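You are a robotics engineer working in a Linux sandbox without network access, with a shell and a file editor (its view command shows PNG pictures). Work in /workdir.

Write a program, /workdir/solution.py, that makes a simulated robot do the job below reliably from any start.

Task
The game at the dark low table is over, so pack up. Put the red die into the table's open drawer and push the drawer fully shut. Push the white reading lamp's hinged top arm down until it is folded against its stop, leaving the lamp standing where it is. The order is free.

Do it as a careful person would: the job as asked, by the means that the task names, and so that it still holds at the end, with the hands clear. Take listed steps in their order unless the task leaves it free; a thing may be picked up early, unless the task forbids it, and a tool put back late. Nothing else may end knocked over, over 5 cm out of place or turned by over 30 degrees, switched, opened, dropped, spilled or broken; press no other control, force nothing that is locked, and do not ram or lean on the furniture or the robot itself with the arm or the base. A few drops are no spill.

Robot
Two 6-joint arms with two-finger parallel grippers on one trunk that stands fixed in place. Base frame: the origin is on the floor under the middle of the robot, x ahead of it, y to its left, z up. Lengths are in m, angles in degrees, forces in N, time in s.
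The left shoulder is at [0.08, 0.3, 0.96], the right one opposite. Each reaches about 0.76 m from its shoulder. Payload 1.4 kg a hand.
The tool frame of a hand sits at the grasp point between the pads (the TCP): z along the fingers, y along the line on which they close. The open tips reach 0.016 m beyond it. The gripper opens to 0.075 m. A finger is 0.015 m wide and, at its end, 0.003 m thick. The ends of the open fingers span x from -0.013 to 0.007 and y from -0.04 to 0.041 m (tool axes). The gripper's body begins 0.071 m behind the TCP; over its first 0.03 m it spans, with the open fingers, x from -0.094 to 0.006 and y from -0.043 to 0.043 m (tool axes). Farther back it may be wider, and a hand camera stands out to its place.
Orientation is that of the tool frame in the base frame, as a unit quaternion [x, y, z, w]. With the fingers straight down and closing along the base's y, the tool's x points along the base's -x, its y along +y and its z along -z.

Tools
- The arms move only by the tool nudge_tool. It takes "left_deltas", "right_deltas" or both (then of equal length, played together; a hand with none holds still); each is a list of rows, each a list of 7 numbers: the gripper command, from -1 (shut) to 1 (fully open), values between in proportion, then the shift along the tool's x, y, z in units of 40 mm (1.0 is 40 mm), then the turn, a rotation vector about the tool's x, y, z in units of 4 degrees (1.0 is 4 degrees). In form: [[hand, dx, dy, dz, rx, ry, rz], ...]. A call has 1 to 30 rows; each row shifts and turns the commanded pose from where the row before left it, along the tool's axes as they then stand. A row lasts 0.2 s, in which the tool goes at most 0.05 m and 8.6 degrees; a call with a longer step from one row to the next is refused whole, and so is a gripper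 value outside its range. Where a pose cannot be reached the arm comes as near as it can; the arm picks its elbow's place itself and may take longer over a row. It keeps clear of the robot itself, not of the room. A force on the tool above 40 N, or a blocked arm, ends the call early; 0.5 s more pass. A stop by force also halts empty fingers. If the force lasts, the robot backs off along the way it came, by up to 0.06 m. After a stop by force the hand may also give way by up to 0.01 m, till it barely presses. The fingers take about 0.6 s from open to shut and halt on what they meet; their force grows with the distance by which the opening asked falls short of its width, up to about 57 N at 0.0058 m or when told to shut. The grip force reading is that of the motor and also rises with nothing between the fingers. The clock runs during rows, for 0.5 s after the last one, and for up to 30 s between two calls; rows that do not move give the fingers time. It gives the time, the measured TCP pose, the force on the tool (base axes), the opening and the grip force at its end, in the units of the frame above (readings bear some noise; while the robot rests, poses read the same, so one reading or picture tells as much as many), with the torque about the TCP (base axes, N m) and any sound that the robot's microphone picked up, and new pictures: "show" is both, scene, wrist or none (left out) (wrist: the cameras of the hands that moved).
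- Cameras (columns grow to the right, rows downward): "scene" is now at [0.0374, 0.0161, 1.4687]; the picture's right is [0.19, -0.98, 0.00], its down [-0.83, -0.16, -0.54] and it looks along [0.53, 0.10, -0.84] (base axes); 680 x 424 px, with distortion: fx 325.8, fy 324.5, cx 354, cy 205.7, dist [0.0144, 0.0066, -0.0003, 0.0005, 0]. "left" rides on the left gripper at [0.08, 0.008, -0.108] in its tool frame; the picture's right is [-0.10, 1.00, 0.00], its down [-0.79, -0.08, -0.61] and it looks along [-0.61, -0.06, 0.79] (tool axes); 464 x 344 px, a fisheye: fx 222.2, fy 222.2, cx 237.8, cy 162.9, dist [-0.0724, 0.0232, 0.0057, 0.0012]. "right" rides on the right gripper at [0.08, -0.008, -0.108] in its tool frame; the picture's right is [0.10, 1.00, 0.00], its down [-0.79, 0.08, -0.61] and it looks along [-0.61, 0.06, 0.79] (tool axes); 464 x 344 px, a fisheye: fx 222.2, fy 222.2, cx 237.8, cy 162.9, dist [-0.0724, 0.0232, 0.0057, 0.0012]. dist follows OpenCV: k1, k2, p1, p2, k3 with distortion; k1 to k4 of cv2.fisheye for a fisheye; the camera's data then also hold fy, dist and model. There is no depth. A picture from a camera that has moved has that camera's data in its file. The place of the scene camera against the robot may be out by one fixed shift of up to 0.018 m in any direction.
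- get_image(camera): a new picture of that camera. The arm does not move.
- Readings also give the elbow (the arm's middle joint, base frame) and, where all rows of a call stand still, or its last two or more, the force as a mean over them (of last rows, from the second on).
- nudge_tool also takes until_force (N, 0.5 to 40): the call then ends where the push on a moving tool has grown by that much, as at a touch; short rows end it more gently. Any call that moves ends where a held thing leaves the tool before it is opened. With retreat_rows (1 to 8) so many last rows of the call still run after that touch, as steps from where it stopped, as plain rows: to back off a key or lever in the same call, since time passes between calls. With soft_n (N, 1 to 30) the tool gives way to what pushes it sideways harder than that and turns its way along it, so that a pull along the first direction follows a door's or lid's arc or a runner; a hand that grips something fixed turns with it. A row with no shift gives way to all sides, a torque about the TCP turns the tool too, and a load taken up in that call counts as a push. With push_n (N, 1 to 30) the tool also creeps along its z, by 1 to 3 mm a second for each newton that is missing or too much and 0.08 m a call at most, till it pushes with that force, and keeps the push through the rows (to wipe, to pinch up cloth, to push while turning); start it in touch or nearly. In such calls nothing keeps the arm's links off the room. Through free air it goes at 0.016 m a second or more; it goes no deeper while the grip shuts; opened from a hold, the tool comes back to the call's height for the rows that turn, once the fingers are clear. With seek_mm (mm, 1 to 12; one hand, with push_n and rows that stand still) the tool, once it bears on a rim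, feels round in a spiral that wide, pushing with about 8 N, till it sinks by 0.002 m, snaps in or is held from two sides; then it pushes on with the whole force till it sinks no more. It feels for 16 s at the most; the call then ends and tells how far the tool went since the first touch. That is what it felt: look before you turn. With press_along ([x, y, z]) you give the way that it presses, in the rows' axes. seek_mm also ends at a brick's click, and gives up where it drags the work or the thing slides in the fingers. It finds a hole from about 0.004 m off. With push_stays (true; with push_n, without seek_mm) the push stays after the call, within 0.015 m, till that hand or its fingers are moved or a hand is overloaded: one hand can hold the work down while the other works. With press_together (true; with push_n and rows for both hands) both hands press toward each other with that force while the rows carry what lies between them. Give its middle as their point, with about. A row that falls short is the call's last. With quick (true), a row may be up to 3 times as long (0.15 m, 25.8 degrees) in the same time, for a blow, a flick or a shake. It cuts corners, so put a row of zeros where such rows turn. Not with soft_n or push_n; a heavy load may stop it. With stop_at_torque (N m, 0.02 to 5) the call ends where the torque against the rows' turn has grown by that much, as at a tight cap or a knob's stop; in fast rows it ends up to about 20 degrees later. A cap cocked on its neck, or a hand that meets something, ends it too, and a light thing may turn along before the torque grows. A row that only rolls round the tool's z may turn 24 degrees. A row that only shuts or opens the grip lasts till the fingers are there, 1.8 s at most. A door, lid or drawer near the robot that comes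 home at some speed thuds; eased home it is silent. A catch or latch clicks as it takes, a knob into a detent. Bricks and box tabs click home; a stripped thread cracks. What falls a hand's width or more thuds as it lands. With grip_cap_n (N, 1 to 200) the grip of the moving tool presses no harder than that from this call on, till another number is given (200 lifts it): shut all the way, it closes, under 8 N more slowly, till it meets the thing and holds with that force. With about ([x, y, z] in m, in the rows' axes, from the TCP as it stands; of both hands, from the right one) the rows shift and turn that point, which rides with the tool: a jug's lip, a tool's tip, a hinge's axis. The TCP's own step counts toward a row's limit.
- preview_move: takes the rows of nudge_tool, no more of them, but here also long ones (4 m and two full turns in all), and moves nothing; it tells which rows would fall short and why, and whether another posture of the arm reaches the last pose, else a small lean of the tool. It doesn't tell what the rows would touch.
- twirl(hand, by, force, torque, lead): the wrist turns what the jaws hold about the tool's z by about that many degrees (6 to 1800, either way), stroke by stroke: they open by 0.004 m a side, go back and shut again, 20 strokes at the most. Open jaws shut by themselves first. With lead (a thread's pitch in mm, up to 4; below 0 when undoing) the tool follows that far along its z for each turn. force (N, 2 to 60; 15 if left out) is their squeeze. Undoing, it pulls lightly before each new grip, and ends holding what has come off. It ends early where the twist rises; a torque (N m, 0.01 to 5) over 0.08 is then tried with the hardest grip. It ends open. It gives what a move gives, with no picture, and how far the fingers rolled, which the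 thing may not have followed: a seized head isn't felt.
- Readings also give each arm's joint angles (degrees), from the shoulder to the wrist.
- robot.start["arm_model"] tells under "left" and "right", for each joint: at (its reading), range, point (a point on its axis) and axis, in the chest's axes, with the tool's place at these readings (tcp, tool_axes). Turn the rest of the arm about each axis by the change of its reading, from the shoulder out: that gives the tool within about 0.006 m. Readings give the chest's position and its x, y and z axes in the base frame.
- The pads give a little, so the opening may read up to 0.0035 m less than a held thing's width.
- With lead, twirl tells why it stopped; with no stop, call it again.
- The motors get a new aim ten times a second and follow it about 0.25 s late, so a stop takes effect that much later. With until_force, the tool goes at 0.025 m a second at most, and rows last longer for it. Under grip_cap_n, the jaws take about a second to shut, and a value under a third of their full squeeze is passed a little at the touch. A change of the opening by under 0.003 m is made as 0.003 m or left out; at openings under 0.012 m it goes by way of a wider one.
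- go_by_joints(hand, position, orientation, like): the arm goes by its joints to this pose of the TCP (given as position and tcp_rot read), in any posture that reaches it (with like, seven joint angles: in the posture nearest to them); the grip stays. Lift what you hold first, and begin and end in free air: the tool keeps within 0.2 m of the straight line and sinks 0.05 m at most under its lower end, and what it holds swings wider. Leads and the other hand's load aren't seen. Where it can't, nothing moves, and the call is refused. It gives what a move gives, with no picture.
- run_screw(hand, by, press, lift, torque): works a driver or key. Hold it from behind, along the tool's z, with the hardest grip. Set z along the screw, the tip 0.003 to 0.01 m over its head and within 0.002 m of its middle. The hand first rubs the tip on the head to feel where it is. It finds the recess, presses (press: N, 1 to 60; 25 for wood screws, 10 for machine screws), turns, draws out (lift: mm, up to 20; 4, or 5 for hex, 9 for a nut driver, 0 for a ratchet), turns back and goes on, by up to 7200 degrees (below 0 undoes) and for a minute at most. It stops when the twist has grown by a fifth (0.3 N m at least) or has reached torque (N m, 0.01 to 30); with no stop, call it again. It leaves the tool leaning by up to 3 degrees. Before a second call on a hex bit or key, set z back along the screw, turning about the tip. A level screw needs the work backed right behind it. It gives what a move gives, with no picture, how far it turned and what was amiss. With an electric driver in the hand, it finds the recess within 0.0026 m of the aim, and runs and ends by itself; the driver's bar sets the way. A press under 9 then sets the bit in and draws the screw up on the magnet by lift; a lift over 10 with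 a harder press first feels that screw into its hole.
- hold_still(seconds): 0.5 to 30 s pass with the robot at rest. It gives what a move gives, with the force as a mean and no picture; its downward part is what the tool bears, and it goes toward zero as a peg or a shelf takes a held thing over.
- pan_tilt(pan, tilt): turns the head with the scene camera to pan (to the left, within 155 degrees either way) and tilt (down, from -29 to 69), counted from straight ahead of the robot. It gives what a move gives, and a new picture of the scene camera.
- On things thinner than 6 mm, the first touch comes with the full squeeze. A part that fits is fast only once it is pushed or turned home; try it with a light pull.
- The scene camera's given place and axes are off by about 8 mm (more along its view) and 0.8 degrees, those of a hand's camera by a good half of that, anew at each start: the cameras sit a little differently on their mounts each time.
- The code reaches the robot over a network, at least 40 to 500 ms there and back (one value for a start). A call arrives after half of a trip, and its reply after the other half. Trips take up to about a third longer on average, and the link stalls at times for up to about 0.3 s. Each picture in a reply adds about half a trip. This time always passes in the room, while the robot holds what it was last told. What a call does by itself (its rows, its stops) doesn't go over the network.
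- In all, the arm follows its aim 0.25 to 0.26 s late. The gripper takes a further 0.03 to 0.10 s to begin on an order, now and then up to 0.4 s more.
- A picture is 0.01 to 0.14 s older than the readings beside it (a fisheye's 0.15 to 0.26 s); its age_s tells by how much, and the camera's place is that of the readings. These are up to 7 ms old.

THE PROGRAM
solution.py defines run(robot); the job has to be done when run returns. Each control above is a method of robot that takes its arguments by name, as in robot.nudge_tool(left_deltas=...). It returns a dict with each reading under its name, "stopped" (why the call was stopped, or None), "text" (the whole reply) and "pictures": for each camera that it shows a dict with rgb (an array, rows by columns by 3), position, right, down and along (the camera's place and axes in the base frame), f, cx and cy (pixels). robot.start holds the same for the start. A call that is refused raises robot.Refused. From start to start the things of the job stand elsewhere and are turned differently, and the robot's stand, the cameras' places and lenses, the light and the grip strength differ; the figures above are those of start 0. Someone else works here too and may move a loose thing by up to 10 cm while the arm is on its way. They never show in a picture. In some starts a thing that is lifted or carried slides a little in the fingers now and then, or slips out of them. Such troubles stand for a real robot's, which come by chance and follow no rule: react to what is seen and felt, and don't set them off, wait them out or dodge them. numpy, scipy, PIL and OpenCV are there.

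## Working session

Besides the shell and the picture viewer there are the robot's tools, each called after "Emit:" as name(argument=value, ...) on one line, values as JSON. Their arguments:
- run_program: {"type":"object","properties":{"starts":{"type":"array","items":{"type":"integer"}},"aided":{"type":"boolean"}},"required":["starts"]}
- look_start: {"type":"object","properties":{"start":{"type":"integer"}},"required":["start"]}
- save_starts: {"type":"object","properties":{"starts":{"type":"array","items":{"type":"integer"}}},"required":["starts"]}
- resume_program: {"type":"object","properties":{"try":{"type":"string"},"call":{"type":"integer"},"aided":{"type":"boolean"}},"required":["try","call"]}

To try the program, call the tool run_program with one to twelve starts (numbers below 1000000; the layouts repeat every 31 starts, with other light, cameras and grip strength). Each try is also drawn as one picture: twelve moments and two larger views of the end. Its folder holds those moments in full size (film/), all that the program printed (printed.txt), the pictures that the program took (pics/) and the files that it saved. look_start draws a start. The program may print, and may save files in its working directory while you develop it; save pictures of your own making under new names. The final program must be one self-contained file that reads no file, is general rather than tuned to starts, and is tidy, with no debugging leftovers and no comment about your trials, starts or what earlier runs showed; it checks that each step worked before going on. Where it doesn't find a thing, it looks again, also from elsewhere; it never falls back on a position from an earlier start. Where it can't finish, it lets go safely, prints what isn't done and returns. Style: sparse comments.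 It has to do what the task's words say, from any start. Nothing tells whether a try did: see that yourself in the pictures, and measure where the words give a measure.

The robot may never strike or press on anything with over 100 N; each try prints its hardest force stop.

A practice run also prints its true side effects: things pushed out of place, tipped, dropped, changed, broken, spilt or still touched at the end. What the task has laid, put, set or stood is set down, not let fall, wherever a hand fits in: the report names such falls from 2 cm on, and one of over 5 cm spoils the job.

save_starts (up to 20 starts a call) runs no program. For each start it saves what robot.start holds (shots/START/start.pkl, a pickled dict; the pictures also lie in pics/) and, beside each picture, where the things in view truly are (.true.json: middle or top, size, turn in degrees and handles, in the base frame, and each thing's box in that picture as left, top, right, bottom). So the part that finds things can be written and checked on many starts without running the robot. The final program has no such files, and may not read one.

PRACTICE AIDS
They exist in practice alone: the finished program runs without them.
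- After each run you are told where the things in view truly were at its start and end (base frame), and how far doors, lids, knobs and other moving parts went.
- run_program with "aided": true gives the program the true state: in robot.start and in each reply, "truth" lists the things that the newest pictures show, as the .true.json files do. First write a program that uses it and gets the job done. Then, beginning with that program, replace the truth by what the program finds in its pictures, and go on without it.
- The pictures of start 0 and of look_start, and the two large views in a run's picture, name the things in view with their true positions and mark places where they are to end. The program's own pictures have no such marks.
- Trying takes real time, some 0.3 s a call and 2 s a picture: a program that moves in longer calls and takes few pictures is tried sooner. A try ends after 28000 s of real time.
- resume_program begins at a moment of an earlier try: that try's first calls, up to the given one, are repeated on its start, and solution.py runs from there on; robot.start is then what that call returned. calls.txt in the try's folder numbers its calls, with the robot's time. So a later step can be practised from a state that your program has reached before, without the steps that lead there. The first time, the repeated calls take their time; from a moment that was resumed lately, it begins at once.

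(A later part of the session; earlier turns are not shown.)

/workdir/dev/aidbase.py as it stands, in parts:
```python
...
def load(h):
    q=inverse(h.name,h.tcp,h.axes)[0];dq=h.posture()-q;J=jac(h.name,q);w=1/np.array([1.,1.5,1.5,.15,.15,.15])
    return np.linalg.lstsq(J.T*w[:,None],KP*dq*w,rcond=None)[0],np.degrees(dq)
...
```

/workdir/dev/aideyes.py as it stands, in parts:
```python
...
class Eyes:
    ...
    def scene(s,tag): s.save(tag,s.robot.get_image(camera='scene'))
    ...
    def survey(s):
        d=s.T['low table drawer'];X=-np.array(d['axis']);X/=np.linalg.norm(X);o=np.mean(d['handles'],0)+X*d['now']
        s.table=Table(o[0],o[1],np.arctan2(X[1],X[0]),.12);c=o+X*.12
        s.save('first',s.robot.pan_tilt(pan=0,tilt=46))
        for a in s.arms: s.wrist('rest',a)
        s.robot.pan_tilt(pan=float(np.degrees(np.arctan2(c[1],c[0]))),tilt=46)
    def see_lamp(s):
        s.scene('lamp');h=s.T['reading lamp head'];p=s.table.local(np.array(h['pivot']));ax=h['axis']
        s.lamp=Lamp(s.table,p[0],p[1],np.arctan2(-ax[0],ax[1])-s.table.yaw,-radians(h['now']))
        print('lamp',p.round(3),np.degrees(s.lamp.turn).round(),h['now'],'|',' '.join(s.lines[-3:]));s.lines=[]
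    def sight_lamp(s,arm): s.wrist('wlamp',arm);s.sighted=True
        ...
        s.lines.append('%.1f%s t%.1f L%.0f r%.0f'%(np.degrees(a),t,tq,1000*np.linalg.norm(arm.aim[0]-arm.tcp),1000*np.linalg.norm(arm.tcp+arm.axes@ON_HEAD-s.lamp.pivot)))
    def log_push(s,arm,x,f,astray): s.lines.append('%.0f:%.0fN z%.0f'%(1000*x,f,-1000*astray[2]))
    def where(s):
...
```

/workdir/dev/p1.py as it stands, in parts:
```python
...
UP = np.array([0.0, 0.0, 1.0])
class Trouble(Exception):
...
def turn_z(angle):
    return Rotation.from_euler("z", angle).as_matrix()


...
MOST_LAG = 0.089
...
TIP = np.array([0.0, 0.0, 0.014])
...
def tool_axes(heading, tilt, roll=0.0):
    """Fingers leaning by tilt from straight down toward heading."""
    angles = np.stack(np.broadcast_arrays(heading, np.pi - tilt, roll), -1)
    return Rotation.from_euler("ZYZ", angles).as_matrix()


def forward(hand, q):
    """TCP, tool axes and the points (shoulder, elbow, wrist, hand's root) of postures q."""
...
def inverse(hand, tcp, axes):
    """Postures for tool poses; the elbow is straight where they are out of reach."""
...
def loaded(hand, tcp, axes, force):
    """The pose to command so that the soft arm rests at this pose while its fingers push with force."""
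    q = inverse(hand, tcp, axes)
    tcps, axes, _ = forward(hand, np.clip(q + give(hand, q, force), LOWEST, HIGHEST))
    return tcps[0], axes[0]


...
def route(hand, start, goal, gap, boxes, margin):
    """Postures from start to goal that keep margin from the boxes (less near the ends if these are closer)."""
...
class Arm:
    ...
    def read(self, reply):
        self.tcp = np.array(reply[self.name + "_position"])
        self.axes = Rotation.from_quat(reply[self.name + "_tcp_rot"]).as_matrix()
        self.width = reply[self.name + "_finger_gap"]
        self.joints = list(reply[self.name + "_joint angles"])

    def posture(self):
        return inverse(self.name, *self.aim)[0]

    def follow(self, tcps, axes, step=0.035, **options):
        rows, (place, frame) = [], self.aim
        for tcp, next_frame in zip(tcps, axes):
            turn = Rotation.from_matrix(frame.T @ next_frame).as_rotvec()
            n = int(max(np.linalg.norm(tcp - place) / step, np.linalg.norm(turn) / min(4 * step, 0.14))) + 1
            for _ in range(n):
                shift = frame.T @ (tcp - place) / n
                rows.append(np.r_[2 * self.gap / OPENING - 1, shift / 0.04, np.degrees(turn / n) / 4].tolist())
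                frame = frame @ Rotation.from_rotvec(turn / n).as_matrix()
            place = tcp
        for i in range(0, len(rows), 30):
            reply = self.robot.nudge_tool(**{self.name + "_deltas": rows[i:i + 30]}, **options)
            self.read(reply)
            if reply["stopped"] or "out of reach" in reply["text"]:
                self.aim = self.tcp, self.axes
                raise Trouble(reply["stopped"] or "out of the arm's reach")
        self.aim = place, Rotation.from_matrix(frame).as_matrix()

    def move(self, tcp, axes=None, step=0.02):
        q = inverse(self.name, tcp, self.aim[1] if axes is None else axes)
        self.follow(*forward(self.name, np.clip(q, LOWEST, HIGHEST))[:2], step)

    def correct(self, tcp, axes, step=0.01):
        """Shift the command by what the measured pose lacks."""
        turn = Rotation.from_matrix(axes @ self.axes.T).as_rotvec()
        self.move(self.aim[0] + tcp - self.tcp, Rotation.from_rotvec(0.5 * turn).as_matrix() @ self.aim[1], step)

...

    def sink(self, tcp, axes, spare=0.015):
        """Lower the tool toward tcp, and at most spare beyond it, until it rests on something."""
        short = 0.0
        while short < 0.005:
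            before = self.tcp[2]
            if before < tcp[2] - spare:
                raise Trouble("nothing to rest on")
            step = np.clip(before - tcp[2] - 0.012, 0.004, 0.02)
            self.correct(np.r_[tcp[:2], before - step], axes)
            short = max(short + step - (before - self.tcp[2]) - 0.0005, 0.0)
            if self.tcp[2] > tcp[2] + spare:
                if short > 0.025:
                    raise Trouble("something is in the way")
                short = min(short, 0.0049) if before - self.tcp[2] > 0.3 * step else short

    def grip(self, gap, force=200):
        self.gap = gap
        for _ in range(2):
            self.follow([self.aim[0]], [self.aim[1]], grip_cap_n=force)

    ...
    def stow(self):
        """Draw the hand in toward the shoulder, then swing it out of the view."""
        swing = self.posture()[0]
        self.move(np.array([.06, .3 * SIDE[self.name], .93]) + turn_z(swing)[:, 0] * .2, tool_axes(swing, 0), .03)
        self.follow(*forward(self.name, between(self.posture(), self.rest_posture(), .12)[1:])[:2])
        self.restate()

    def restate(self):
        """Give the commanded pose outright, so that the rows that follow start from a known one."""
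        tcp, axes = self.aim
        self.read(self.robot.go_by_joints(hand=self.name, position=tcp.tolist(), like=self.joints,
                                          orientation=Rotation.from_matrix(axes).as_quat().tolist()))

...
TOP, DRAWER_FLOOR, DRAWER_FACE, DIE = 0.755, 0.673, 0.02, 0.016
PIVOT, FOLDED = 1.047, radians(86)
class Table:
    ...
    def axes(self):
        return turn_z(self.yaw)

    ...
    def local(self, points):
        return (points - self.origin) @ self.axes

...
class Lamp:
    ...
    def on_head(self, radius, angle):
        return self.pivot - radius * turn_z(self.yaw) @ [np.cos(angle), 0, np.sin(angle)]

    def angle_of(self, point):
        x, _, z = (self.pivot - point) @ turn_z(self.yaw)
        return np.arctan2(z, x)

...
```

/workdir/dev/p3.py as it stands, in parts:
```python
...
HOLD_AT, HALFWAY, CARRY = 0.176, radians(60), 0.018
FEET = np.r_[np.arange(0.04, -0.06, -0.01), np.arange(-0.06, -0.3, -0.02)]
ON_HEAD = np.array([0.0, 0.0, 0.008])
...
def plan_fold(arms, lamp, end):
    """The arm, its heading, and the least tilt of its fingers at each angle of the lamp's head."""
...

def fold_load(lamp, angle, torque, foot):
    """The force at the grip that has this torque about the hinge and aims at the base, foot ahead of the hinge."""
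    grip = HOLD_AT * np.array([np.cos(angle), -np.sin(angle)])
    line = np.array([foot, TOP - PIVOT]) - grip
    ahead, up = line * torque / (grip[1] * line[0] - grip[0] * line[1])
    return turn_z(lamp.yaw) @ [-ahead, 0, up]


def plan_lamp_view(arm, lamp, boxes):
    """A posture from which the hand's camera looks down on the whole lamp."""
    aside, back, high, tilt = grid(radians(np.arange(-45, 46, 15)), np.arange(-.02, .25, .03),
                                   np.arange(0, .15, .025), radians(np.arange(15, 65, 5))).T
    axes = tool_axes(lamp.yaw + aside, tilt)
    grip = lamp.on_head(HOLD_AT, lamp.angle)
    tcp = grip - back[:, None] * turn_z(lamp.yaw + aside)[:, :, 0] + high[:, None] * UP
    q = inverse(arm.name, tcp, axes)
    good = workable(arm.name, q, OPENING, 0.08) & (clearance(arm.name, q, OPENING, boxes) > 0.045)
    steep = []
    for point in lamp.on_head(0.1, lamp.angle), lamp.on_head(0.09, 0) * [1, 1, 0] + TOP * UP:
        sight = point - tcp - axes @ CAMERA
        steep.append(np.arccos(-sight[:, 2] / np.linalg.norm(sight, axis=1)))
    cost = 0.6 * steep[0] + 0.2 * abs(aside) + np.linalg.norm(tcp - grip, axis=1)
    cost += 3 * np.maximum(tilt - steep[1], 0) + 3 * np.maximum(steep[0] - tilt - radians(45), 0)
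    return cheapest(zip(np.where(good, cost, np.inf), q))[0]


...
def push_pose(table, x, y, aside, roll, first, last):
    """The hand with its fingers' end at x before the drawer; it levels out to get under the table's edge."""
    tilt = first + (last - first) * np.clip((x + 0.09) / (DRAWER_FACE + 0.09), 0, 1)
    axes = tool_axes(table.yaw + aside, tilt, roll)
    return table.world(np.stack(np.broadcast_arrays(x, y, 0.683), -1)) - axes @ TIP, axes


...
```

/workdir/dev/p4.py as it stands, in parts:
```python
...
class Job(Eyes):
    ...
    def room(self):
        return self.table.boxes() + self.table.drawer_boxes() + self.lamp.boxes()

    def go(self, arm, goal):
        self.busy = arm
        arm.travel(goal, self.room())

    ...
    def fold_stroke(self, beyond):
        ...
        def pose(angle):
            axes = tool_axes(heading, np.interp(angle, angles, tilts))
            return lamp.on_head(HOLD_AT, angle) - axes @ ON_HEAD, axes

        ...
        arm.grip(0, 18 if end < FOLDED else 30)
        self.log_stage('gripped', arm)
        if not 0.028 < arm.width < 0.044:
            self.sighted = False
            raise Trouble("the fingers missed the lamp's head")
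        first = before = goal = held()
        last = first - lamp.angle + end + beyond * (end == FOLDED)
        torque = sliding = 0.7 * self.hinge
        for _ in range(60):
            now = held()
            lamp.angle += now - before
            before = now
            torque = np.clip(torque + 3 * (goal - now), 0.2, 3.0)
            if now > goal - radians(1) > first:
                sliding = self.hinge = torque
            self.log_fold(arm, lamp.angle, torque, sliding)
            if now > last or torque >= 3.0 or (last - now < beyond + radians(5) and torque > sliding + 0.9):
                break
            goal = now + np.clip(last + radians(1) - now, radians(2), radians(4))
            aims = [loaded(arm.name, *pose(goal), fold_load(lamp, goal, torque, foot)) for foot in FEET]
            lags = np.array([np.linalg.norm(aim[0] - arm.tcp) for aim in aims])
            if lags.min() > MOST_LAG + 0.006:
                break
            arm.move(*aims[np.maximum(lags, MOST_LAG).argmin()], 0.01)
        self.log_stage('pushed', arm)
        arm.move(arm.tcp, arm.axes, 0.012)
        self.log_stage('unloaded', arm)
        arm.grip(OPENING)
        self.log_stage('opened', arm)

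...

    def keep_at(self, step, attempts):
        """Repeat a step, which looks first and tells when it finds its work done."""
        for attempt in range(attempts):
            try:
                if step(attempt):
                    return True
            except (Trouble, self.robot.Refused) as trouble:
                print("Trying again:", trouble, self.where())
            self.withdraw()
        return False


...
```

View /workdir/runs/019_start1/film.png

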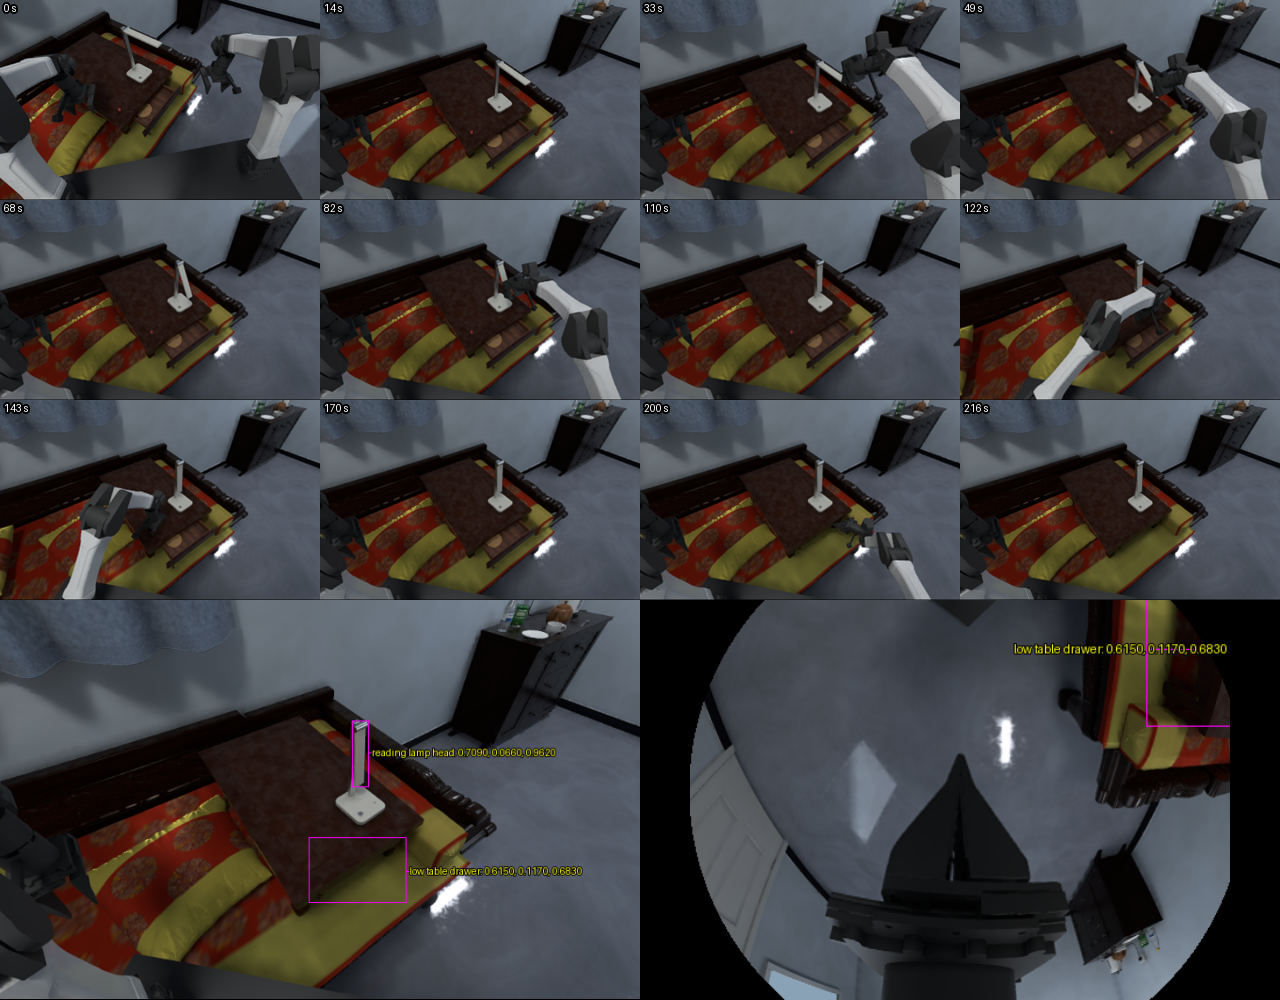

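```bash
cd /workdir; cat runs/019_start1/calls.txt | sed -n 85,135p | awk '{printf "%s:%s:%s  ",$1,$2,substr($4,1,3)}'; echo; cat runs/019_start14/calls.txt | sed -n 12,40p | awk '{printf "%s:%s:%s  ",$1,$2,substr($4,1,3)}'
```

```text
85:124.1:get  86:128.6:nud  87:129.7:hol  88:129.8:get  89:131.6:nud  90:132.4:nud  91:133.5:hol  92:133.6:get  93:134.5:nud  94:135.4:nud  95:136.2:nud  96:137.0:nud  97:137.8:nud  98:138.7:nud  99:139.5:nud  100:140.3:nud  101:141.1:nud  102:142.2:hol  103:142.4:get  104:143.4:nud  105:144.3:nud  106:145.3:nud  107:146.3:nud  108:147.7:nud  109:149.2:nud  110:150.8:nud  111:152.4:nud  112:154.1:nud  113:155.2:nud  114:156.4:nud  115:157.4:nud  116:158.3:nud  117:159.9:nud  118:161.1:nud  119:167.7:nud  120:169.0:nud  121:169.8:go_  122:169.9:get  123:177.3:nud  124:178.5:nud  125:179.3:nud  126:180.3:nud  127:181.4:nud  128:182.4:nud  129:183.4:nud  130:184.2:nud  131:185.1:nud  132:185.9:nud  133:186.9:nud  134:187.9:nud  135:189.0:nud  
12:15.8:pan  13:16.2:get  14:20.8:nud  15:22.0:hol  16:22.2:get  17:24.8:nud  18:30.1:nud  19:31.1:go_  20:31.3:get  21:36.7:nud  22:41.9:nud  23:42.8:go_  24:43.1:get  25:48.4:nud  26:53.4:nud  27:54.3:go_  28:54.5:get  29:60.1:nud  30:65.5:nud  31:66.4:go_  32:66.7:get  33:72.0:nud  34:77.0:nud  35:78.0:go_  36:78.2:get  37:83.6:nud  38:85.5:nud  39:86.4:nud  40:87.4:nud  
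```

```bash
cd /workdir; cat > dev/peek.py <<'E'
import numpy as np
def run(robot):
    s=robot.start
    print({k:s[k] for k in s if k.split('_')[-1] in('position','gap','force') and k[0] in 'lr'},s['text'][:300] if s.get('stopped') or 'reach' in s['text'] else '')
    for c in ['left','right','scene']:
        r=robot.get_image(camera=c)
        print(c,[(t['name'],t['centre']) for t in r['truth'] if t['name']=='dice'])
E
cp dev/peek.py solution.py
```

```text
(no output)
```

Emit:
resume_program(try="019_start1", call=116, aided=true)

```text
start 1: the program ran to its end; ended at 159 s after 3 calls; force stops 0; side effects: none; picture: runs/020_start1/film.png
truly, at the start (base frame, m): dice middle [0.45, 0.182, 0.763], turned 111.0 degrees; inside of the low table drawer top [0.553, 0.055, 0.673], turned -45.0 degrees; low table drawer middle [0.53, 0.032, 0.683], slid to 0.12 (shut 0.0, open 0.22); reading lamp head middle [0.651, 0.012, 1.047], turned to -0.0 degrees (shut -86.0, open 0.0); coaster middle [0.475, 0.062, 0.676], turned -45.0 degrees; reading lamp key middle [0.645, 0.052, 0.776], slid to -0.0 (shut 0.0, open 0.001); reading lamp middle [0.693, 0.054, 0.905], turned -45.0 degrees; low table middle [0.778, 0.28, 0.632], turned -45.0 degrees
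truly, at the end (base frame, m): inside of the low table drawer top [0.553, 0.055, 0.673], turned -45.0 degrees; low table drawer middle [0.53, 0.032, 0.683], slid to 0.12 (shut 0.0, open 0.22); reading lamp head middle [0.709, 0.066, 0.962], turned to -86.0 degrees (shut -86.0, open 0.0); coaster middle [0.475, 0.062, 0.676], turned -45.0 degrees; reading lamp key middle [0.647, 0.045, 0.776], slid to -0.0 (shut 0.0, open 0.001); reading lamp middle [0.696, 0.051, 0.905], turned -41.0 degrees; low table middle [0.778, 0.28, 0.632], turned -45.0 degrees
truly, parts that move: low table drawer slides from 0 (shut) to 220 (open) mm: 120 at the start, 120 to 120 on the way, 120 at the end; reading lamp head turns from -86 (shut) to 0 (open) degrees: -0 at the start, -86 to -0 on the way, -86 at the end; reading lamp key slides from 0 (shut) to 1 (open) mm: -0 at the start, -0 to -0 on the way, -0 at the end
{'left_position': [0.5201, -0.039, 0.78], 'left_force': [0.7, -0.7, 0.9], 'left_finger_gap': 0.035, 'left_grasp_force': 0.2, 'right_position': [0.1988, -0.4964, 0.979], 'right_force': [0.7, -1.4, 0.1], 'right_finger_gap': 0.0745, 'right_grasp_force': 0.1} 
left [('dice', [0.624, 0.07, 0.681])]
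right [('dice', [0.624, 0.07, 0.681])]
scene []
```

Emit:
resume_program(try="019_start1", call=112, aided=true)

```text
start 1: the program ran to its end; ended at 155 s after 3 calls; force stops 0; side effects: dice is still touched; picture: runs/021_start1/film.png
truly, at the start (base frame, m): dice middle [0.45, 0.182, 0.763], turned 111.0 degrees; inside of the low table drawer top [0.553, 0.055, 0.673], turned -45.0 degrees; low table drawer middle [0.53, 0.032, 0.683], slid to 0.12 (shut 0.0, open 0.22); reading lamp head middle [0.651, 0.012, 1.047], turned to -0.0 degrees (shut -86.0, open 0.0); coaster middle [0.475, 0.062, 0.676], turned -45.0 degrees; reading lamp key middle [0.645, 0.052, 0.776], slid to -0.0 (shut 0.0, open 0.001); reading lamp middle [0.693, 0.054, 0.905], turned -45.0 degrees; low table middle [0.778, 0.28, 0.632], turned -45.0 degrees
truly, at the end (base frame, m): dice middle [0.52, -0.027, 0.766], turned 161.0 degrees; inside of the low table drawer top [0.553, 0.055, 0.673], turned -45.0 degrees; low table drawer middle [0.53, 0.032, 0.683], slid to 0.12 (shut 0.0, open 0.22); reading lamp head middle [0.709, 0.066, 0.962], turned to -86.0 degrees (shut -86.0, open 0.0); coaster middle [0.475, 0.062, 0.676], turned -45.0 degrees; reading lamp key middle [0.647, 0.045, 0.776], slid to -0.0 (shut 0.0, open 0.001); reading lamp middle [0.696, 0.051, 0.905], turned -41.0 degrees; low table middle [0.778, 0.28, 0.632], turned -45.0 degrees
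truly, parts that move: low table drawer slides from 0 (shut) to 220 (open) mm: 120 at the start, 120 to 120 on the way, 120 at the end; reading lamp head turns from -86 (shut) to 0 (open) degrees: -0 at the start, -86 to -0 on the way, -86 at the end; reading lamp key slides from 0 (shut) to 1 (open) mm: -0 at the start, -0 to -0 on the way, -0 at the end
{'left_position': [0.5156, -0.0347, 0.7753], 'left_force': [0.8, 0.1, -1.1], 'left_finger_gap': 0.021, 'left_grasp_force': 54.0, 'right_position': [0.1986, -0.4964, 0.979], 'right_force': [0.4, -1.4, 0.9], 'right_finger_gap': 0.0745, 'right_grasp_force': 0.1} 
left [('dice', [0.52, -0.027, 0.766])]
right [('dice', [0.52, -0.027, 0.766])]
scene [('dice', [0.52, -0.027, 0.766])]
```

Emit:
resume_program(try="019_start1", call=114, aided=true)

```text
start 1: the program ran to its end; ended at 157 s after 3 calls; force stops 0; side effects: dice is still touched; picture: runs/022_start1/film.png
truly, at the start (base frame, m): dice middle [0.45, 0.182, 0.763], turned 111.0 degrees; inside of the low table drawer top [0.553, 0.055, 0.673], turned -45.0 degrees; low table drawer middle [0.53, 0.032, 0.683], slid to 0.12 (shut 0.0, open 0.22); reading lamp head middle [0.651, 0.012, 1.047], turned to -0.0 degrees (shut -86.0, open 0.0); coaster middle [0.475, 0.062, 0.676], turned -45.0 degrees; reading lamp key middle [0.645, 0.052, 0.776], slid to -0.0 (shut 0.0, open 0.001); reading lamp middle [0.693, 0.054, 0.905], turned -45.0 degrees; low table middle [0.778, 0.28, 0.632], turned -45.0 degrees
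truly, at the end (base frame, m): dice middle [0.524, -0.032, 0.772], turned 166.0 degrees; inside of the low table drawer top [0.553, 0.055, 0.673], turned -45.0 degrees; low table drawer middle [0.53, 0.032, 0.683], slid to 0.12 (shut 0.0, open 0.22); reading lamp head middle [0.709, 0.066, 0.962], turned to -86.0 degrees (shut -86.0, open 0.0); coaster middle [0.475, 0.062, 0.676], turned -45.0 degrees; reading lamp key middle [0.647, 0.045, 0.776], slid to -0.0 (shut 0.0, open 0.001); reading lamp middle [0.696, 0.051, 0.905], turned -41.0 degrees; low table middle [0.778, 0.28, 0.632], turned -45.0 degrees
truly, parts that move: low table drawer slides from 0 (shut) to 220 (open) mm: 120 at the start, 120 to 120 on the way, 120 at the end; reading lamp head turns from -86 (shut) to 0 (open) degrees: -0 at the start, -86 to -0 on the way, -86 at the end; reading lamp key slides from 0 (shut) to 1 (open) mm: -0 at the start, -0 to -0 on the way, -0 at the end
{'left_position': [0.5198, -0.0394, 0.7812], 'left_force': [0.0, 0.2, 1.2], 'left_finger_gap': 0.021, 'left_grasp_force': 54.0, 'right_position': [0.1987, -0.4963, 0.979], 'right_force': [0.2, -1.2, 0.6], 'right_finger_gap': 0.0745, 'right_grasp_force': 0.1} 
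left [('dice', [0.524, -0.032, 0.772])]
right [('dice', [0.524, -0.032, 0.772])]
scene [('dice', [0.524, -0.032, 0.772])]
```

```bash
cd /workdir; cat runs/019_start38/calls.txt | sed -n 14,95p | awk '{printf "%s:%s:%s  ",$1,$2,substr($4,1,3)}'; echo; python3 - <<'E'
import pickle
s=pickle.load(open('/workdir/shots/7/start.pkl','rb'))
for h in ['left','right']:
    m=s['arm_model'][h];print(m['at'],m['range'])
print(s.keys())
E
```

```text
14:21.2:nud  15:22.2:hol  16:22.3:get  17:24.1:nud  18:24.8:nud  19:26.4:nud  20:27.4:nud  21:28.2:nud  22:29.1:nud  23:32.6:nud  24:33.4:nud  25:34.6:nud  26:35.4:nud  27:36.2:nud  28:37.0:nud  29:37.8:nud  30:38.6:nud  31:39.6:nud  32:40.5:nud  33:41.8:nud  34:42.8:nud  35:43.8:nud  36:44.8:nud  37:45.9:nud  38:46.9:nud  39:48.4:nud  40:50.1:nud  41:51.1:nud  42:52.1:nud  43:53.2:nud  44:54.2:nud  45:55.7:nud  46:58.1:nud  47:59.6:nud  48:60.4:nud  49:61.6:nud  50:68.2:nud  51:70.0:nud  52:70.8:go_  53:70.8:get  54:77.7:nud  55:79.3:nud  56:80.1:nud  57:81.7:nud  58:82.6:nud  59:83.6:nud  60:84.4:nud  61:85.2:nud  62:87.4:nud  63:88.2:nud  64:90.8:nud  65:91.8:nud  66:92.8:nud  67:93.8:nud  68:94.9:nud  69:96.3:nud  70:97.7:nud  71:98.8:nud  72:99.7:nud  73:102.1:nud  74:103.1:nud  75:103.9:nud  76:105.1:nud  77:111.7:nud  78:115.1:nud  79:115.9:go_  80:116.0:get  81:122.9:nud  82:126.2:nud  83:128.1:nud  84:128.9:nud  85:129.7:nud  86:131.9:nud  87:132.7:nud  88:134.9:nud  89:137.3:nud  90:138.8:nud  91:139.6:nud  92:140.8:nud  93:147.4:nud  94:150.2:nud  95:151.0:go_  
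[-0.32, 26.75, 0.0, 93.23, 60.11, 89.61, -0.26] [[-148.0, 173.0], [-88.0, 118.0], [0.0, 0.0], [2.0, 175.0], [-88.0, 88.0], [2.0, 178.0], [-118.0, 118.0]]
[0.06, 26.76, 0.0, 93.25, 59.64, 90.45, -0.24] [[-148.0, 173.0], [-88.0, 118.0], [0.0, 0.0], [2.0, 175.0], [-88.0, 88.0], [2.0, 178.0], [-118.0, 118.0]]
dict_keys(['stopped', 'text', 't', 'left_position', 'left_tcp_rot', 'left_force', 'left_torque', 'left_finger_gap', 'left_grasp_force', 'left_joint angles', 'left_elbow', 'right_position', 'right_tcp_rot', 'right_force', 'right_torque', 'right_finger_gap', 'right_grasp_force', 'right_joint angles', 'right_elbow', 'chest position', 'chest axes', 'head pan, tilt', 'pictures', 'arm_model'])
```

```bash
cd /workdir/dev; cat > x1.py <<'E'
def run(robot):
    job=Job(robot)
    job.scene('x');job.survey=None
    s=job;d=s.T['low table drawer'];X=-np.array(d['axis']);X/=np.linalg.norm(X);o=np.mean(d['handles'],0)+X*d['now']
    s.table=Table(o[0],o[1],np.arctan2(X[1],X[0]),.12);s.see_lamp();lamp=s.lamp
    arm=min(job.arms,key=lambda a:np.linalg.norm(a.tcp-lamp.pivot));arm.gap=0
    arm.restate();tcp0,axes=arm.tcp,arm.axes;a0=lamp.angle_of(arm.tcp+arm.axes@ON_HEAD)
    goal=a0+radians(4);tcp=lamp.on_head(HOLD_AT,goal)-axes@ON_HEAD
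    F=fold_load(lamp,goal,1.0,0.0);print('F',(F@s.table.axes).round(1))
    for k in (.2,.4,.6,.8,1,1.2):
        aim=loaded(arm.name,tcp,axes,F*k)
        if np.linalg.norm(aim[0]-arm.tcp)>.095: break
        arm.move(*aim,.01);r=robot.hold_still(seconds=.5);s.scene('x');h=s.T['reading lamp head']
        j=np.array(r[arm.name+'_joint angles'])
        print(k,h['now'],((s.table.local(np.array(h['pivot']))-lamp.place)*1000).round(),'tcp',((arm.tcp-lamp.pivot)@s.table.axes*1000).round(),'aim',((arm.aim[0]-lamp.pivot)@s.table.axes*1000).round(),'F',(np.array(r[arm.name+'_force'])@s.table.axes).round(),'j',np.array([j[0],90-j[1],j[3]-13.8,j[4]+13.8,j[5]-90,j[6]]).round(),'qc',np.degrees(arm.posture()).round())
E
cat p1.py aideyes.py p3.py p4.py x1.py > ../solution.py
```

```text
(no output)
```

Emit:
resume_program(try="019_start38", call=87, aided=true)

```text
start 38: the program ran to its end; ended at 134 s after 3 calls; force stops 0; side effects: lamp head is still touched; picture: runs/023_start38/film.png
truly, at the start (base frame, m): dice middle [0.532, 0.301, 0.763], turned 162.0 degrees; inside of the low table drawer top [0.553, 0.126, 0.673], turned -45.0 degrees; low table drawer middle [0.53, 0.103, 0.683], slid to 0.12 (shut 0.0, open 0.22); reading lamp head middle [0.651, 0.083, 1.047], turned to -0.0 degrees (shut -86.0, open 0.0); coaster middle [0.475, 0.133, 0.676], turned -45.0 degrees; reading lamp key middle [0.645, 0.122, 0.776], slid to -0.0 (shut 0.0, open 0.001); reading lamp middle [0.693, 0.125, 0.905], turned -45.0 degrees; low table middle [0.778, 0.351, 0.632], turned -45.0 degrees
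truly, at the end (base frame, m): dice middle [0.532, 0.301, 0.763], turned 162.0 degrees; low table drawer middle [0.53, 0.103, 0.683], slid to 0.12 (shut 0.0, open 0.22); reading lamp head middle [0.705, 0.134, 0.962], turned to -83.9 degrees (shut -86.0, open 0.0); reading lamp middle [0.693, 0.122, 0.905], turned -45.0 degrees; reading lamp key middle [0.645, 0.12, 0.776], slid to -0.0 (shut 0.0, open 0.001); low table middle [0.778, 0.351, 0.632], turned -45.0 degrees; coaster middle [0.475, 0.133, 0.676], turned -45.0 degrees; bolster middle [1.015, 0.111, 0.582]
truly, parts that move: low table drawer slides from 0 (shut) to 220 (open) mm: 120 at the start, 120 to 120 on the way, 120 at the end; reading lamp head turns from -86 (shut) to 0 (open) degrees: -0 at the start, -83.9 to -0 on the way, -83.9 at the end; reading lamp key slides from 0 (shut) to 1 (open) mm: -0 at the start, -0 to -0 on the way, -0 at the end
lamp [ 0.183 -0.102  1.047] -0.0 -83.9 | 
F [  3.4  -0.  -65.7]
```

```bash
cd /workdir/dev; python3 - <<'E'
s=open('p1.py').read()
old=s[s.index('    def sink('):s.index('    def grip(')]
new='''    def sink(self, tcp, axes, spare=0.02):
        """Lower the tool until it rests on something within spare of tcp, then ease the push."""
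        short, slack = 0.0, 0.035
        while short < slack:
            before = self.tcp[2]
            if before < tcp[2] - spare:
                raise Trouble("nothing to rest on")
            step = np.clip(before - tcp[2] - 0.008, 0.006, 0.02)
            self.correct(np.r_[(self.tcp if short else tcp)[:2], before - step], axes)
            short += step - (before - self.tcp[2])
            if before - self.tcp[2] > 0.5 * step:
                short, slack = 0.0, 0.01 if self.tcp[2] < tcp[2] + spare else 0.035
        self.move(self.aim[0] + (short - 0.002) * UP)
        if self.tcp[2] > tcp[2] + spare:
            raise Trouble("something is in the way")

'''
s=s.replace(old,new)
s=s.replace('''raise Trouble(reply["stopped"] or "out of the arm's reach")''','''raise Trouble(reply["stopped"] or "out of the arm's reach" + reply["text"][:400])''')
open('p1.py','w').write(s)
s=open('p3.py').read()
old=s[s.index('def fold_load('):s.index('def plan_lamp_view')]
new='''def fold_loads(lamp, angle, torque):
    """Forces at the grip with this torque about the hinge, from those that aim into the base to flatter ones."""
    grip = HOLD_AT * np.array([np.cos(angle), -np.sin(angle)])
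    lines = np.c_[FEET, 0 * FEET + TOP - PIVOT] - grip
    ahead, up = lines.T * torque / (grip[1] * lines[:, 0] - grip[0] * lines[:, 1])
    return (np.c_[-ahead, 0 * up, up] @ turn_z(lamp.yaw).T)[(-20 < up) & (up < 0)]


'''
open('p3.py','w').write(s.replace(old,new))
s=open('p4.py').read()
s=s.replace('''aims = [loaded(arm.name, *pose(goal), fold_load(lamp, goal, torque, foot)) for foot in FEET]''','''loads = fold_loads(lamp, min(goal, FOLDED), torque)
            aims = [loaded(arm.name, *pose(goal), load) for load in loads]''')
old=s[s.index('        for _ in range(60):\n            now = table.local(arm.tcp + arm.axes @ TIP)'):s.index('    def keep_at')]
new='''        for _ in range(60):
            now = table.local(arm.tcp + arm.axes @ TIP)[0]
            table.out = np.clip(DRAWER_FACE - now, 0, table.out)
            astray = push_pose(table, now, *way)[0] - arm.tcp
            bias = np.clip(bias + 0.5 * astray, -0.025, 0.025)
            force = np.clip(force + 180 * (goal - now), 0, 45)
            still = still + 1 if goal - now > 0.007 else 0
            sliding = sliding if still else force
            self.log_push(arm, now, force, astray)
            self.home = now > DRAWER_FACE - 0.015 and still > 1
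            if self.home and force > sliding + 10 or now > DRAWER_FACE + 0.025 or arm.force @ ahead < -30:
                break
            goal = now + 0.01
            aim = loaded(arm.name, *push_pose(table, goal, *way), force * ahead)
            if np.linalg.norm(aim[0] + bias - arm.tcp) > MOST_LAG:
                break
            arm.move(aim[0] + bias, aim[1], 0.008)
        arm.move(*push_pose(table, now - 0.03, *way), 0.012)

'''
s=s.replace(old,new)
open('p4.py','w').write(s)
s=open('p1.py').read()
s=s.replace('''        self.width = reply[self.name + "_finger_gap"]
''','''        self.width = reply[self.name + "_finger_gap"]
        self.force = np.array(reply[self.name + "_force"])
''')
open('p1.py','w').write(s)
s=open('aideyes.py').read()
s=s.replace("'%.0f:%.0fN z%.0f'%(1000*x,f,-1000*astray[2])","'%.0f:%.0f/%.0fN z%.0f'%(1000*x,f,arm.force@s.table.axes[:,0],-1000*astray[2])")
open('aideyes.py','w').write(s)
E
cat p1.py aideyes.py p3.py p4.py > ../solution.py
```

```text
(no output)
```

Emit:
run_program(starts=[14,2,38,22,1], aided=true)

```text
start 14: the program ran to its end; ended at 275 s after 185 calls; force stops 0; side effects: none; picture: runs/024_start14/film.png
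truly, at the start (base frame, m): dice middle [0.687, -0.092, 0.763], turned -17.0 degrees; inside of the low table drawer top [0.621, -0.199, 0.673], turned -135.0 degrees; low table drawer middle [0.598, -0.176, 0.683], slid to 0.12 (shut 0.0, open 0.22); reading lamp head middle [0.578, -0.298, 1.047], turned to -0.0 degrees (shut -86.0, open 0.0); reading lamp key middle [0.617, -0.291, 0.776], slid to -0.0 (shut 0.0, open 0.001); reading lamp middle [0.62, -0.34, 0.905], turned -135.0 degrees; coaster middle [0.628, -0.122, 0.676], turned -135.0 degrees
truly, at the end (base frame, m): low table drawer middle [0.682, -0.261, 0.683], slid to 0.0 (shut 0.0, open 0.22); reading lamp head middle [0.607, -0.331, 0.973], turned to -59.7 degrees (shut -86.0, open 0.0)
truly, parts that move: low table drawer slides from 0 (shut) to 220 (open) mm: 120 at the start, -0 to 120 on the way, 0 at the end; reading lamp head turns from -86 (shut) to 0 (open) degrees: -0 at the start, -59.7 to -0 on the way, -59.7 at the end; reading lamp key slides from 0 (shut) to 1 (open) mm: -0 at the start, -0 to -0 on the way, -0 at the end
tcp_rot: [-0.46, 0.888, 0.001, 0.0]
left_force: [-1.5, -0.8, 0.1]
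left_torque: [0.03, -0.01, -0.01]
left_finger_gap: 0.075
left_grasp_force: 0.1
left_joint angles: [-54.9, 2.5, 0.0, 102.1, 75.3, 90.1, -0.1]
left_elbow: [0.078, 0.326, 1.224]
right_position: [0.4894, -0.2172, 1.0946]
right_tcp_rot: [0.365, 0.865, -0.12, 0.322]
right_force: [-1.5,  ([('fold_lamp', 626), ('fold_stroke', 588), ('go', 550)], [])
lamp [ 0.184 -0.1    1.047] 0.0 -0.0 | 
Trying again: out of the arm's reacht: 48.6
left_position: [0.1977, 0.4969, 0.9798]
left_tcp_rot: [-0.46, 0.888, 0.001, 0.0]
left_force: [-0.1, -1.1, -1.4]
left_torque: [0.03, 0.01, 0.04]
left_finger_gap: 0.075
left_grasp_force: 0.0
left_joint angles: [-54.9, 2.5, 0.0, 102.1, 75.3, 90.1, -0.1]
left_elbow: [0.078, 0.326, 1.224]
right_position: [0.4916, -0.2266, 1.1019]
right_tcp_rot: [0.373, 0.862, -0.112, 0.325]
right_force: [-2.8,  ([('fold_lamp', 626), ('fold_stroke', 588), ('go', 550)], [])
lamp [ 0.184 -0.1    1.047] 0.0 -0.0 | 
Trying again: out of the arm's reacht: 60.1
left_position: [0.1979, 0.4969, 0.9799]
left_tcp_rot: [-0.46, 0.888, 0.001, 0.0]
left_force: [0.2, -0.4, -0.8]
left_torque: [0.05, -0.01, 0.01]
left_finger_gap: 0.075
left_grasp_force: 0.1
left_joint angles: [-54.9, 2.5, 0.0, 102.0, 75.3, 90.1, -0.1]
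left_elbow: [0.078, 0.326, 1.224]
right_position: [0.4896, -0.2162, 1.0958]
right_tcp_rot: [0.366, 0.865, -0.119, 0.322]
right_force: [-4.9,  ([('fold_lamp', 626), ('fold_stroke', 588), ('go', 550)], [])
lamp [ 0.184 -0.1    1.047] 0.0 -0.0 | 
Trying again: out of the arm's reacht: 72.1
left_position: [0.1981, 0.4968, 0.98]
left_tcp_rot: [-0.46, 0.888, 0.001, 0.0]
left_force: [0.4, -0.4, 0.1]
left_torque: [0.04, 0.01, -0.01]
left_finger_gap: 0.075
left_grasp_force: 0.0
left_joint angles: [-54.9, 2.5, 0.0, 102.0, 75.3, 90.1, -0.1]
left_elbow: [0.078, 0.326, 1.224]
right_position: [0.492, -0.2261, 1.0981]
right_tcp_rot: [0.372, 0.863, -0.118, 0.322]
right_force: [-9.5, -4.9 ([('fold_lamp', 626), ('fold_stroke', 588), ('go', 550)], [])
lamp [ 0.184 -0.1    1.047] 0.0 -0.0 | 
die [0.03  0.123 0.763]
rest [4.6 0.3 4.4]
rest [6.3 1.  5. ]
rest [4.6 2.5 4.1]
die [-0.019 -0.039  0.681]
drawer 0.0 True 0.0 t0.3 L1 r176 0.6 t0.9 L26 r175 4.1 t1.4 L30 r176 13.0 t1.6 L29 r176 24.2 t1.6 L29 r176 35.5 t1.6 L29 r176 49.2 t1.5 L28 r178 -130:0/1N z1 -106:1/-2N z-5 -89:3/-6N z-1 -64:4/-3N z3 -34:4/-4N z2 -4:4/-3N z0 22:5/-7N z0 24:10/-14N z-0 25:15/-19N z0 24:12/-17N z-0 24:14/-17N z0 25:15/-19N z0
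False True True

start 2: the program ran to its end; ended at 276 s after 200 calls; force stops 0; side effects: none; picture: runs/024_start2/film.png
truly, at the start (base frame, m): dice middle [0.552, 0.124, 0.763], turned 3.0 degrees; inside of the low table drawer top [0.624, -0.016, 0.673], turned -45.0 degrees; low table drawer middle [0.6, -0.039, 0.683], slid to 0.12 (shut 0.0, open 0.22); reading lamp head middle [0.722, -0.059, 1.047], turned to -0.0 degrees (shut -86.0, open 0.0); coaster middle [0.546, -0.008, 0.676], turned -45.0 degrees; cushion middle [0.543, 0.559, 0.564]
truly, at the end (base frame, m): dice middle [0.695, -0.008, 0.681], turned -138.0 degrees; low table drawer middle [0.685, 0.046, 0.683], slid to 0.0 (shut 0.0, open 0.22); reading lamp head middle [0.779, 0.002, 0.962], turned to -85.5 degrees (shut -86.0, open 0.0)
truly, parts that move: low table drawer slides from 0 (shut) to 220 (open) mm: 120 at the start, -0 to 120 on the way, 0 at the end; reading lamp head turns from -86 (shut) to 0 (open) degrees: -0 at the start, -85.5 to -0 on the way, -85.5 at the end; reading lamp key slides from 0 (shut) to 1 (open) mm: -0 at the start, -0 to -0 on the way, -0 at the end
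lamp [ 0.184 -0.099  1.047] 0.0 -0.0 | 
lamp [ 0.184 -0.1    1.047] -2.0 -57.7 | 51.9 t1.8 L79 r179 56.7 t1.8 L82 r179 61.3 t1.7 L80 r179
Trying again: stopped in row 1 (right hand): the arm was blocked; the commanded pose is now the measured one ([('fold_lamp', 626), ('fold_stroke', 615), ('move', 217)], ['66.9 t1.4 L81 r180', '70.2 t1.4 L79 r180', '73.9 t1.4 L78 r181', '77.6 t1.4 L73 r180', '81.8 t1.4 L77 r180', '86.1 t1.4 L83 r181'])
lamp [ 0.189 -0.099  1.047] -6.0 -85.5 | 77.6 t1.4 L73 r180 81.8 t1.4 L77 r180 86.1 t1.4 L83 r181
die [0.107 0.15  0.763]
rest [5.8 3.7 7.6]
rest [4.6 3.6 7.7]
rest [3.4 3.1 7.3]
die [-0.004 -0.044  0.681]
drawer 0.0 True -129:0/-2N z2 -105:1/-7N z1 -96:5/-8N z1 -71:6/-10N z1 -41:6/-10N z2 -7:5/-14N z2 17:6/-22N z1 18:11/-24N z2 18:11/-24N z2 18:13/-14N z2 19:15/-23N z2
True True True

start 38: the program ran to its end; ended at 264 s after 180 calls; force stops 0; side effects: none; picture: runs/024_start38/film.png
truly, at the start (base frame, m): dice middle [0.532, 0.301, 0.763], turned 162.0 degrees; inside of the low table drawer top [0.553, 0.126, 0.673], turned -45.0 degrees; low table drawer middle [0.53, 0.103, 0.683], slid to 0.12 (shut 0.0, open 0.22); reading lamp head middle [0.651, 0.083, 1.047], turned to -0.0 degrees (shut -86.0, open 0.0); coaster middle [0.475, 0.133, 0.676], turned -45.0 degrees; reading lamp key middle [0.645, 0.122, 0.776], slid to -0.0 (shut 0.0, open 0.001); reading lamp middle [0.693, 0.125, 0.905], turned -45.0 degrees; low table middle [0.778, 0.351, 0.632], turned -45.0 degrees
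truly, at the end (base frame, m): dice middle [0.615, 0.126, 0.681], turned -135.0 degrees; low table drawer middle [0.615, 0.187, 0.683], slid to 0.0 (shut 0.0, open 0.22); reading lamp head middle [0.706, 0.14, 0.962], turned to -85.3 degrees (shut -86.0, open 0.0)
truly, parts that move: low table drawer slides from 0 (shut) to 220 (open) mm: 120 at the start, -0 to 120 on the way, 0 at the end; reading lamp head turns from -86 (shut) to 0 (open) degrees: -0 at the start, -85.3 to -0 on the way, -85.3 at the end; reading lamp key slides from 0 (shut) to 1 (open) mm: -0 at the start, -0 to -0 on the way, -0 at the end
lamp [ 0.184 -0.1    1.047] 0.0 -0.0 | 
lamp [ 0.183 -0.1    1.047] 1.0 -56.9 | 54.0 t1.5 L77 r184 58.4 t1.5 L82 r185 61.4 t1.5 L92 r174
lamp [ 0.184 -0.099  1.047] -0.0 -84.4 | 78.0 t1.4 L75 r169 81.5 t1.4 L78 r169 85.9 t1.4 L86 r168
lamp [ 0.185 -0.098  1.047] -3.0 -85.3 | 87.6 t1.3 L90 r174 87.6 t1.4 L91 r176 87.6 t1.5 L93 r176
die [0.168 0.139 0.763]
rest [-1.2 -0.1  0.4]
die [-0.016 -0.045  0.681]
drawer 0.0 True -132:0/3N z1 -105:1/-3N z-5 -90:4/-4N z-1 -66:5/-3N z3 -38:5/-4N z1 -7:5/-5N z1 17:6/-7N z-1 18:11/-14N z-0 20:16/-18N z-1 19:13/-13N z-0 19:15/-17N z-1 20:16/-18N z-1
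True True True

start 22: the program ran to its end; ended at 217 s after 186 calls; force stops 0; side effects: none; picture: runs/024_start22/film.png
truly, at the start (base frame, m): dice middle [0.619, -0.047, 0.763], turned -79.0 degrees; low table drawer middle [0.6, -0.18, 0.683], slid to 0.12 (shut 0.0, open 0.22); reading lamp head middle [0.722, -0.2, 1.047], turned to -0.0 degrees (shut -86.0, open 0.0); coaster middle [0.546, -0.15, 0.676], turned -45.0 degrees; reading lamp key middle [0.716, -0.16, 0.776], slid to -0.0 (shut 0.0, open 0.001); cushion middle [0.543, 0.417, 0.564]; reading lamp middle [0.764, -0.158, 0.905], turned -45.0 degrees
truly, at the end (base frame, m): low table drawer middle [0.685, -0.095, 0.683], slid to 0.0 (shut 0.0, open 0.22); reading lamp head middle [0.776, -0.144, 0.962], turned to -85.0 degrees (shut -86.0, open 0.0)
truly, parts that move: low table drawer slides from 0 (shut) to 220 (open) mm: 120 at the start, -0 to 120 on the way, 0 at the end; reading lamp head turns from -86 (shut) to 0 (open) degrees: -0 at the start, -85 to -0 on the way, -85 at the end; reading lamp key slides from 0 (shut) to 1 (open) mm: -0 at the start, -0 to -0 on the way, -0 at the end
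lamp [ 0.183 -0.1    1.047] 0.0 -0.0 | 
lamp [ 0.183 -0.1    1.047] -0.0 -59.2 | 55.3 t1.9 L79 r182 59.5 t1.8 L77 r183 61.9 t1.8 L81 r184
lamp [ 0.184 -0.099  1.047] -2.0 -85.0 | 83.3 t1.7 L77 r187 86.7 t1.7 L75 r186 88.4 t1.7 L74 r190
die [0.134 0.081 0.763]
rest [5.8 2.5 1.4]
rest [3.9 2.2 1.6]
rest [2.8 1.5 1.4]
die [-0.018 -0.045  0.681]
drawer 0.0 True -130:0/-1N z-0 -103:1/-1N z0 -96:5/-8N z0 -76:6/-8N z-0 -50:7/-8N z-0 -23:8/-9N z-0 5:8/-11N z-0 23:10/-16N z-1 24:16/-20N z-0 24:16/-20N z-0 24:17/-24N z-1 24:19/-25N z-0
True True True

start 1: the program ran to its end; ended at 223 s after 159 calls; force stops 0; side effects: none; picture: runs/024_start1/film.png
truly, at the start (base frame, m): dice middle [0.45, 0.182, 0.763], turned 111.0 degrees; inside of the low table drawer top [0.553, 0.055, 0.673], turned -45.0 degrees; low table drawer middle [0.53, 0.032, 0.683], slid to 0.12 (shut 0.0, open 0.22); reading lamp head middle [0.651, 0.012, 1.047], turned to -0.0 degrees (shut -86.0, open 0.0); coaster middle [0.475, 0.062, 0.676], turned -45.0 degrees; reading lamp key middle [0.645, 0.052, 0.776], slid to -0.0 (shut 0.0, open 0.001); reading lamp middle [0.693, 0.054, 0.905], turned -45.0 degrees; low table middle [0.778, 0.28, 0.632], turned -45.0 degrees
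truly, at the end (base frame, m): dice middle [0.617, 0.063, 0.681], turned 179.0 degrees; low table drawer middle [0.615, 0.117, 0.683], slid to 0.0 (shut 0.0, open 0.22); reading lamp head middle [0.708, 0.066, 0.962], turned to -86.0 degrees (shut -86.0, open 0.0)
truly, parts that move: low table drawer slides from 0 (shut) to 220 (open) mm: 120 at the start, -0 to 120 on the way, 0 at the end; reading lamp head turns from -86 (shut) to 0 (open) degrees: -0 at the start, -86 to -0 on the way, -86 at the end; reading lamp key slides from 0 (shut) to 1 (open) mm: -0 at the start, -0 to -0 on the way, -0 at the end
lamp [ 0.184 -0.1    1.047] 0.0 -0.0 | 
lamp [ 0.183 -0.1    1.047] 1.0 -59.4 | 53.3 t1.7 L70 r184 57.3 t1.7 L83 r185 61.4 t1.7 L78 r186
lamp [ 0.183 -0.102  1.047] 4.0 -86.0 | 83.1 t1.6 L87 r181 86.3 t1.7 L84 r181 89.0 t1.7 L90 r179
die [0.077 0.163 0.763]
rest [-1.8  0.1  0.9]
die [-0.01  -0.04   0.681]
drawer 0.0 True -130:0/-1N z3 -101:0/-2N z2 -84:3/-8N z1 -59:3/-7N z2 -29:3/-10N z2 4:3/-8N z3 28:4/-17N z1 29:9/-20N z1 29:9/-20N z1 29:11/-23N z1 29:13/-25N z1
True True True
```

```bash
cd /workdir/dev; sed -i 's/reply\["text"\]\[:400\]/reply["text"][-500:]/' p1.py; cat > x1.py <<'E'
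def run(robot):
    job=Job(robot)
    for arm in job.arms: arm.stow()
    job.survey();job.see_lamp();lamp=job.lamp
    arm=plan_fold(job.arms,lamp,HALFWAY)[0]
    job.go(arm,plan_lamp_view(arm,lamp,job.room()));job.sight_lamp(arm)
    _,heading,angles,tilts=plan_fold([arm],lamp,HALFWAY)
    axes=tool_axes(heading,tilts[0]);tcp=lamp.on_head(HOLD_AT,0)-axes@ON_HEAD
    goal=inverse(arm.name,tcp-.05*axes[:,2],axes)[0]
    Q=route(arm.name,arm.posture(),goal,arm.gap,job.room(),.045)
    print(np.degrees(arm.posture()).round(),np.degrees(Q).round())
    try: arm.follow(*forward(arm.name,Q)[:2])
    except Trouble as t: print(t)
E
cat p1.py aideyes.py p3.py p4.py x1.py > ../solution.py
```

```text
(no output)
```

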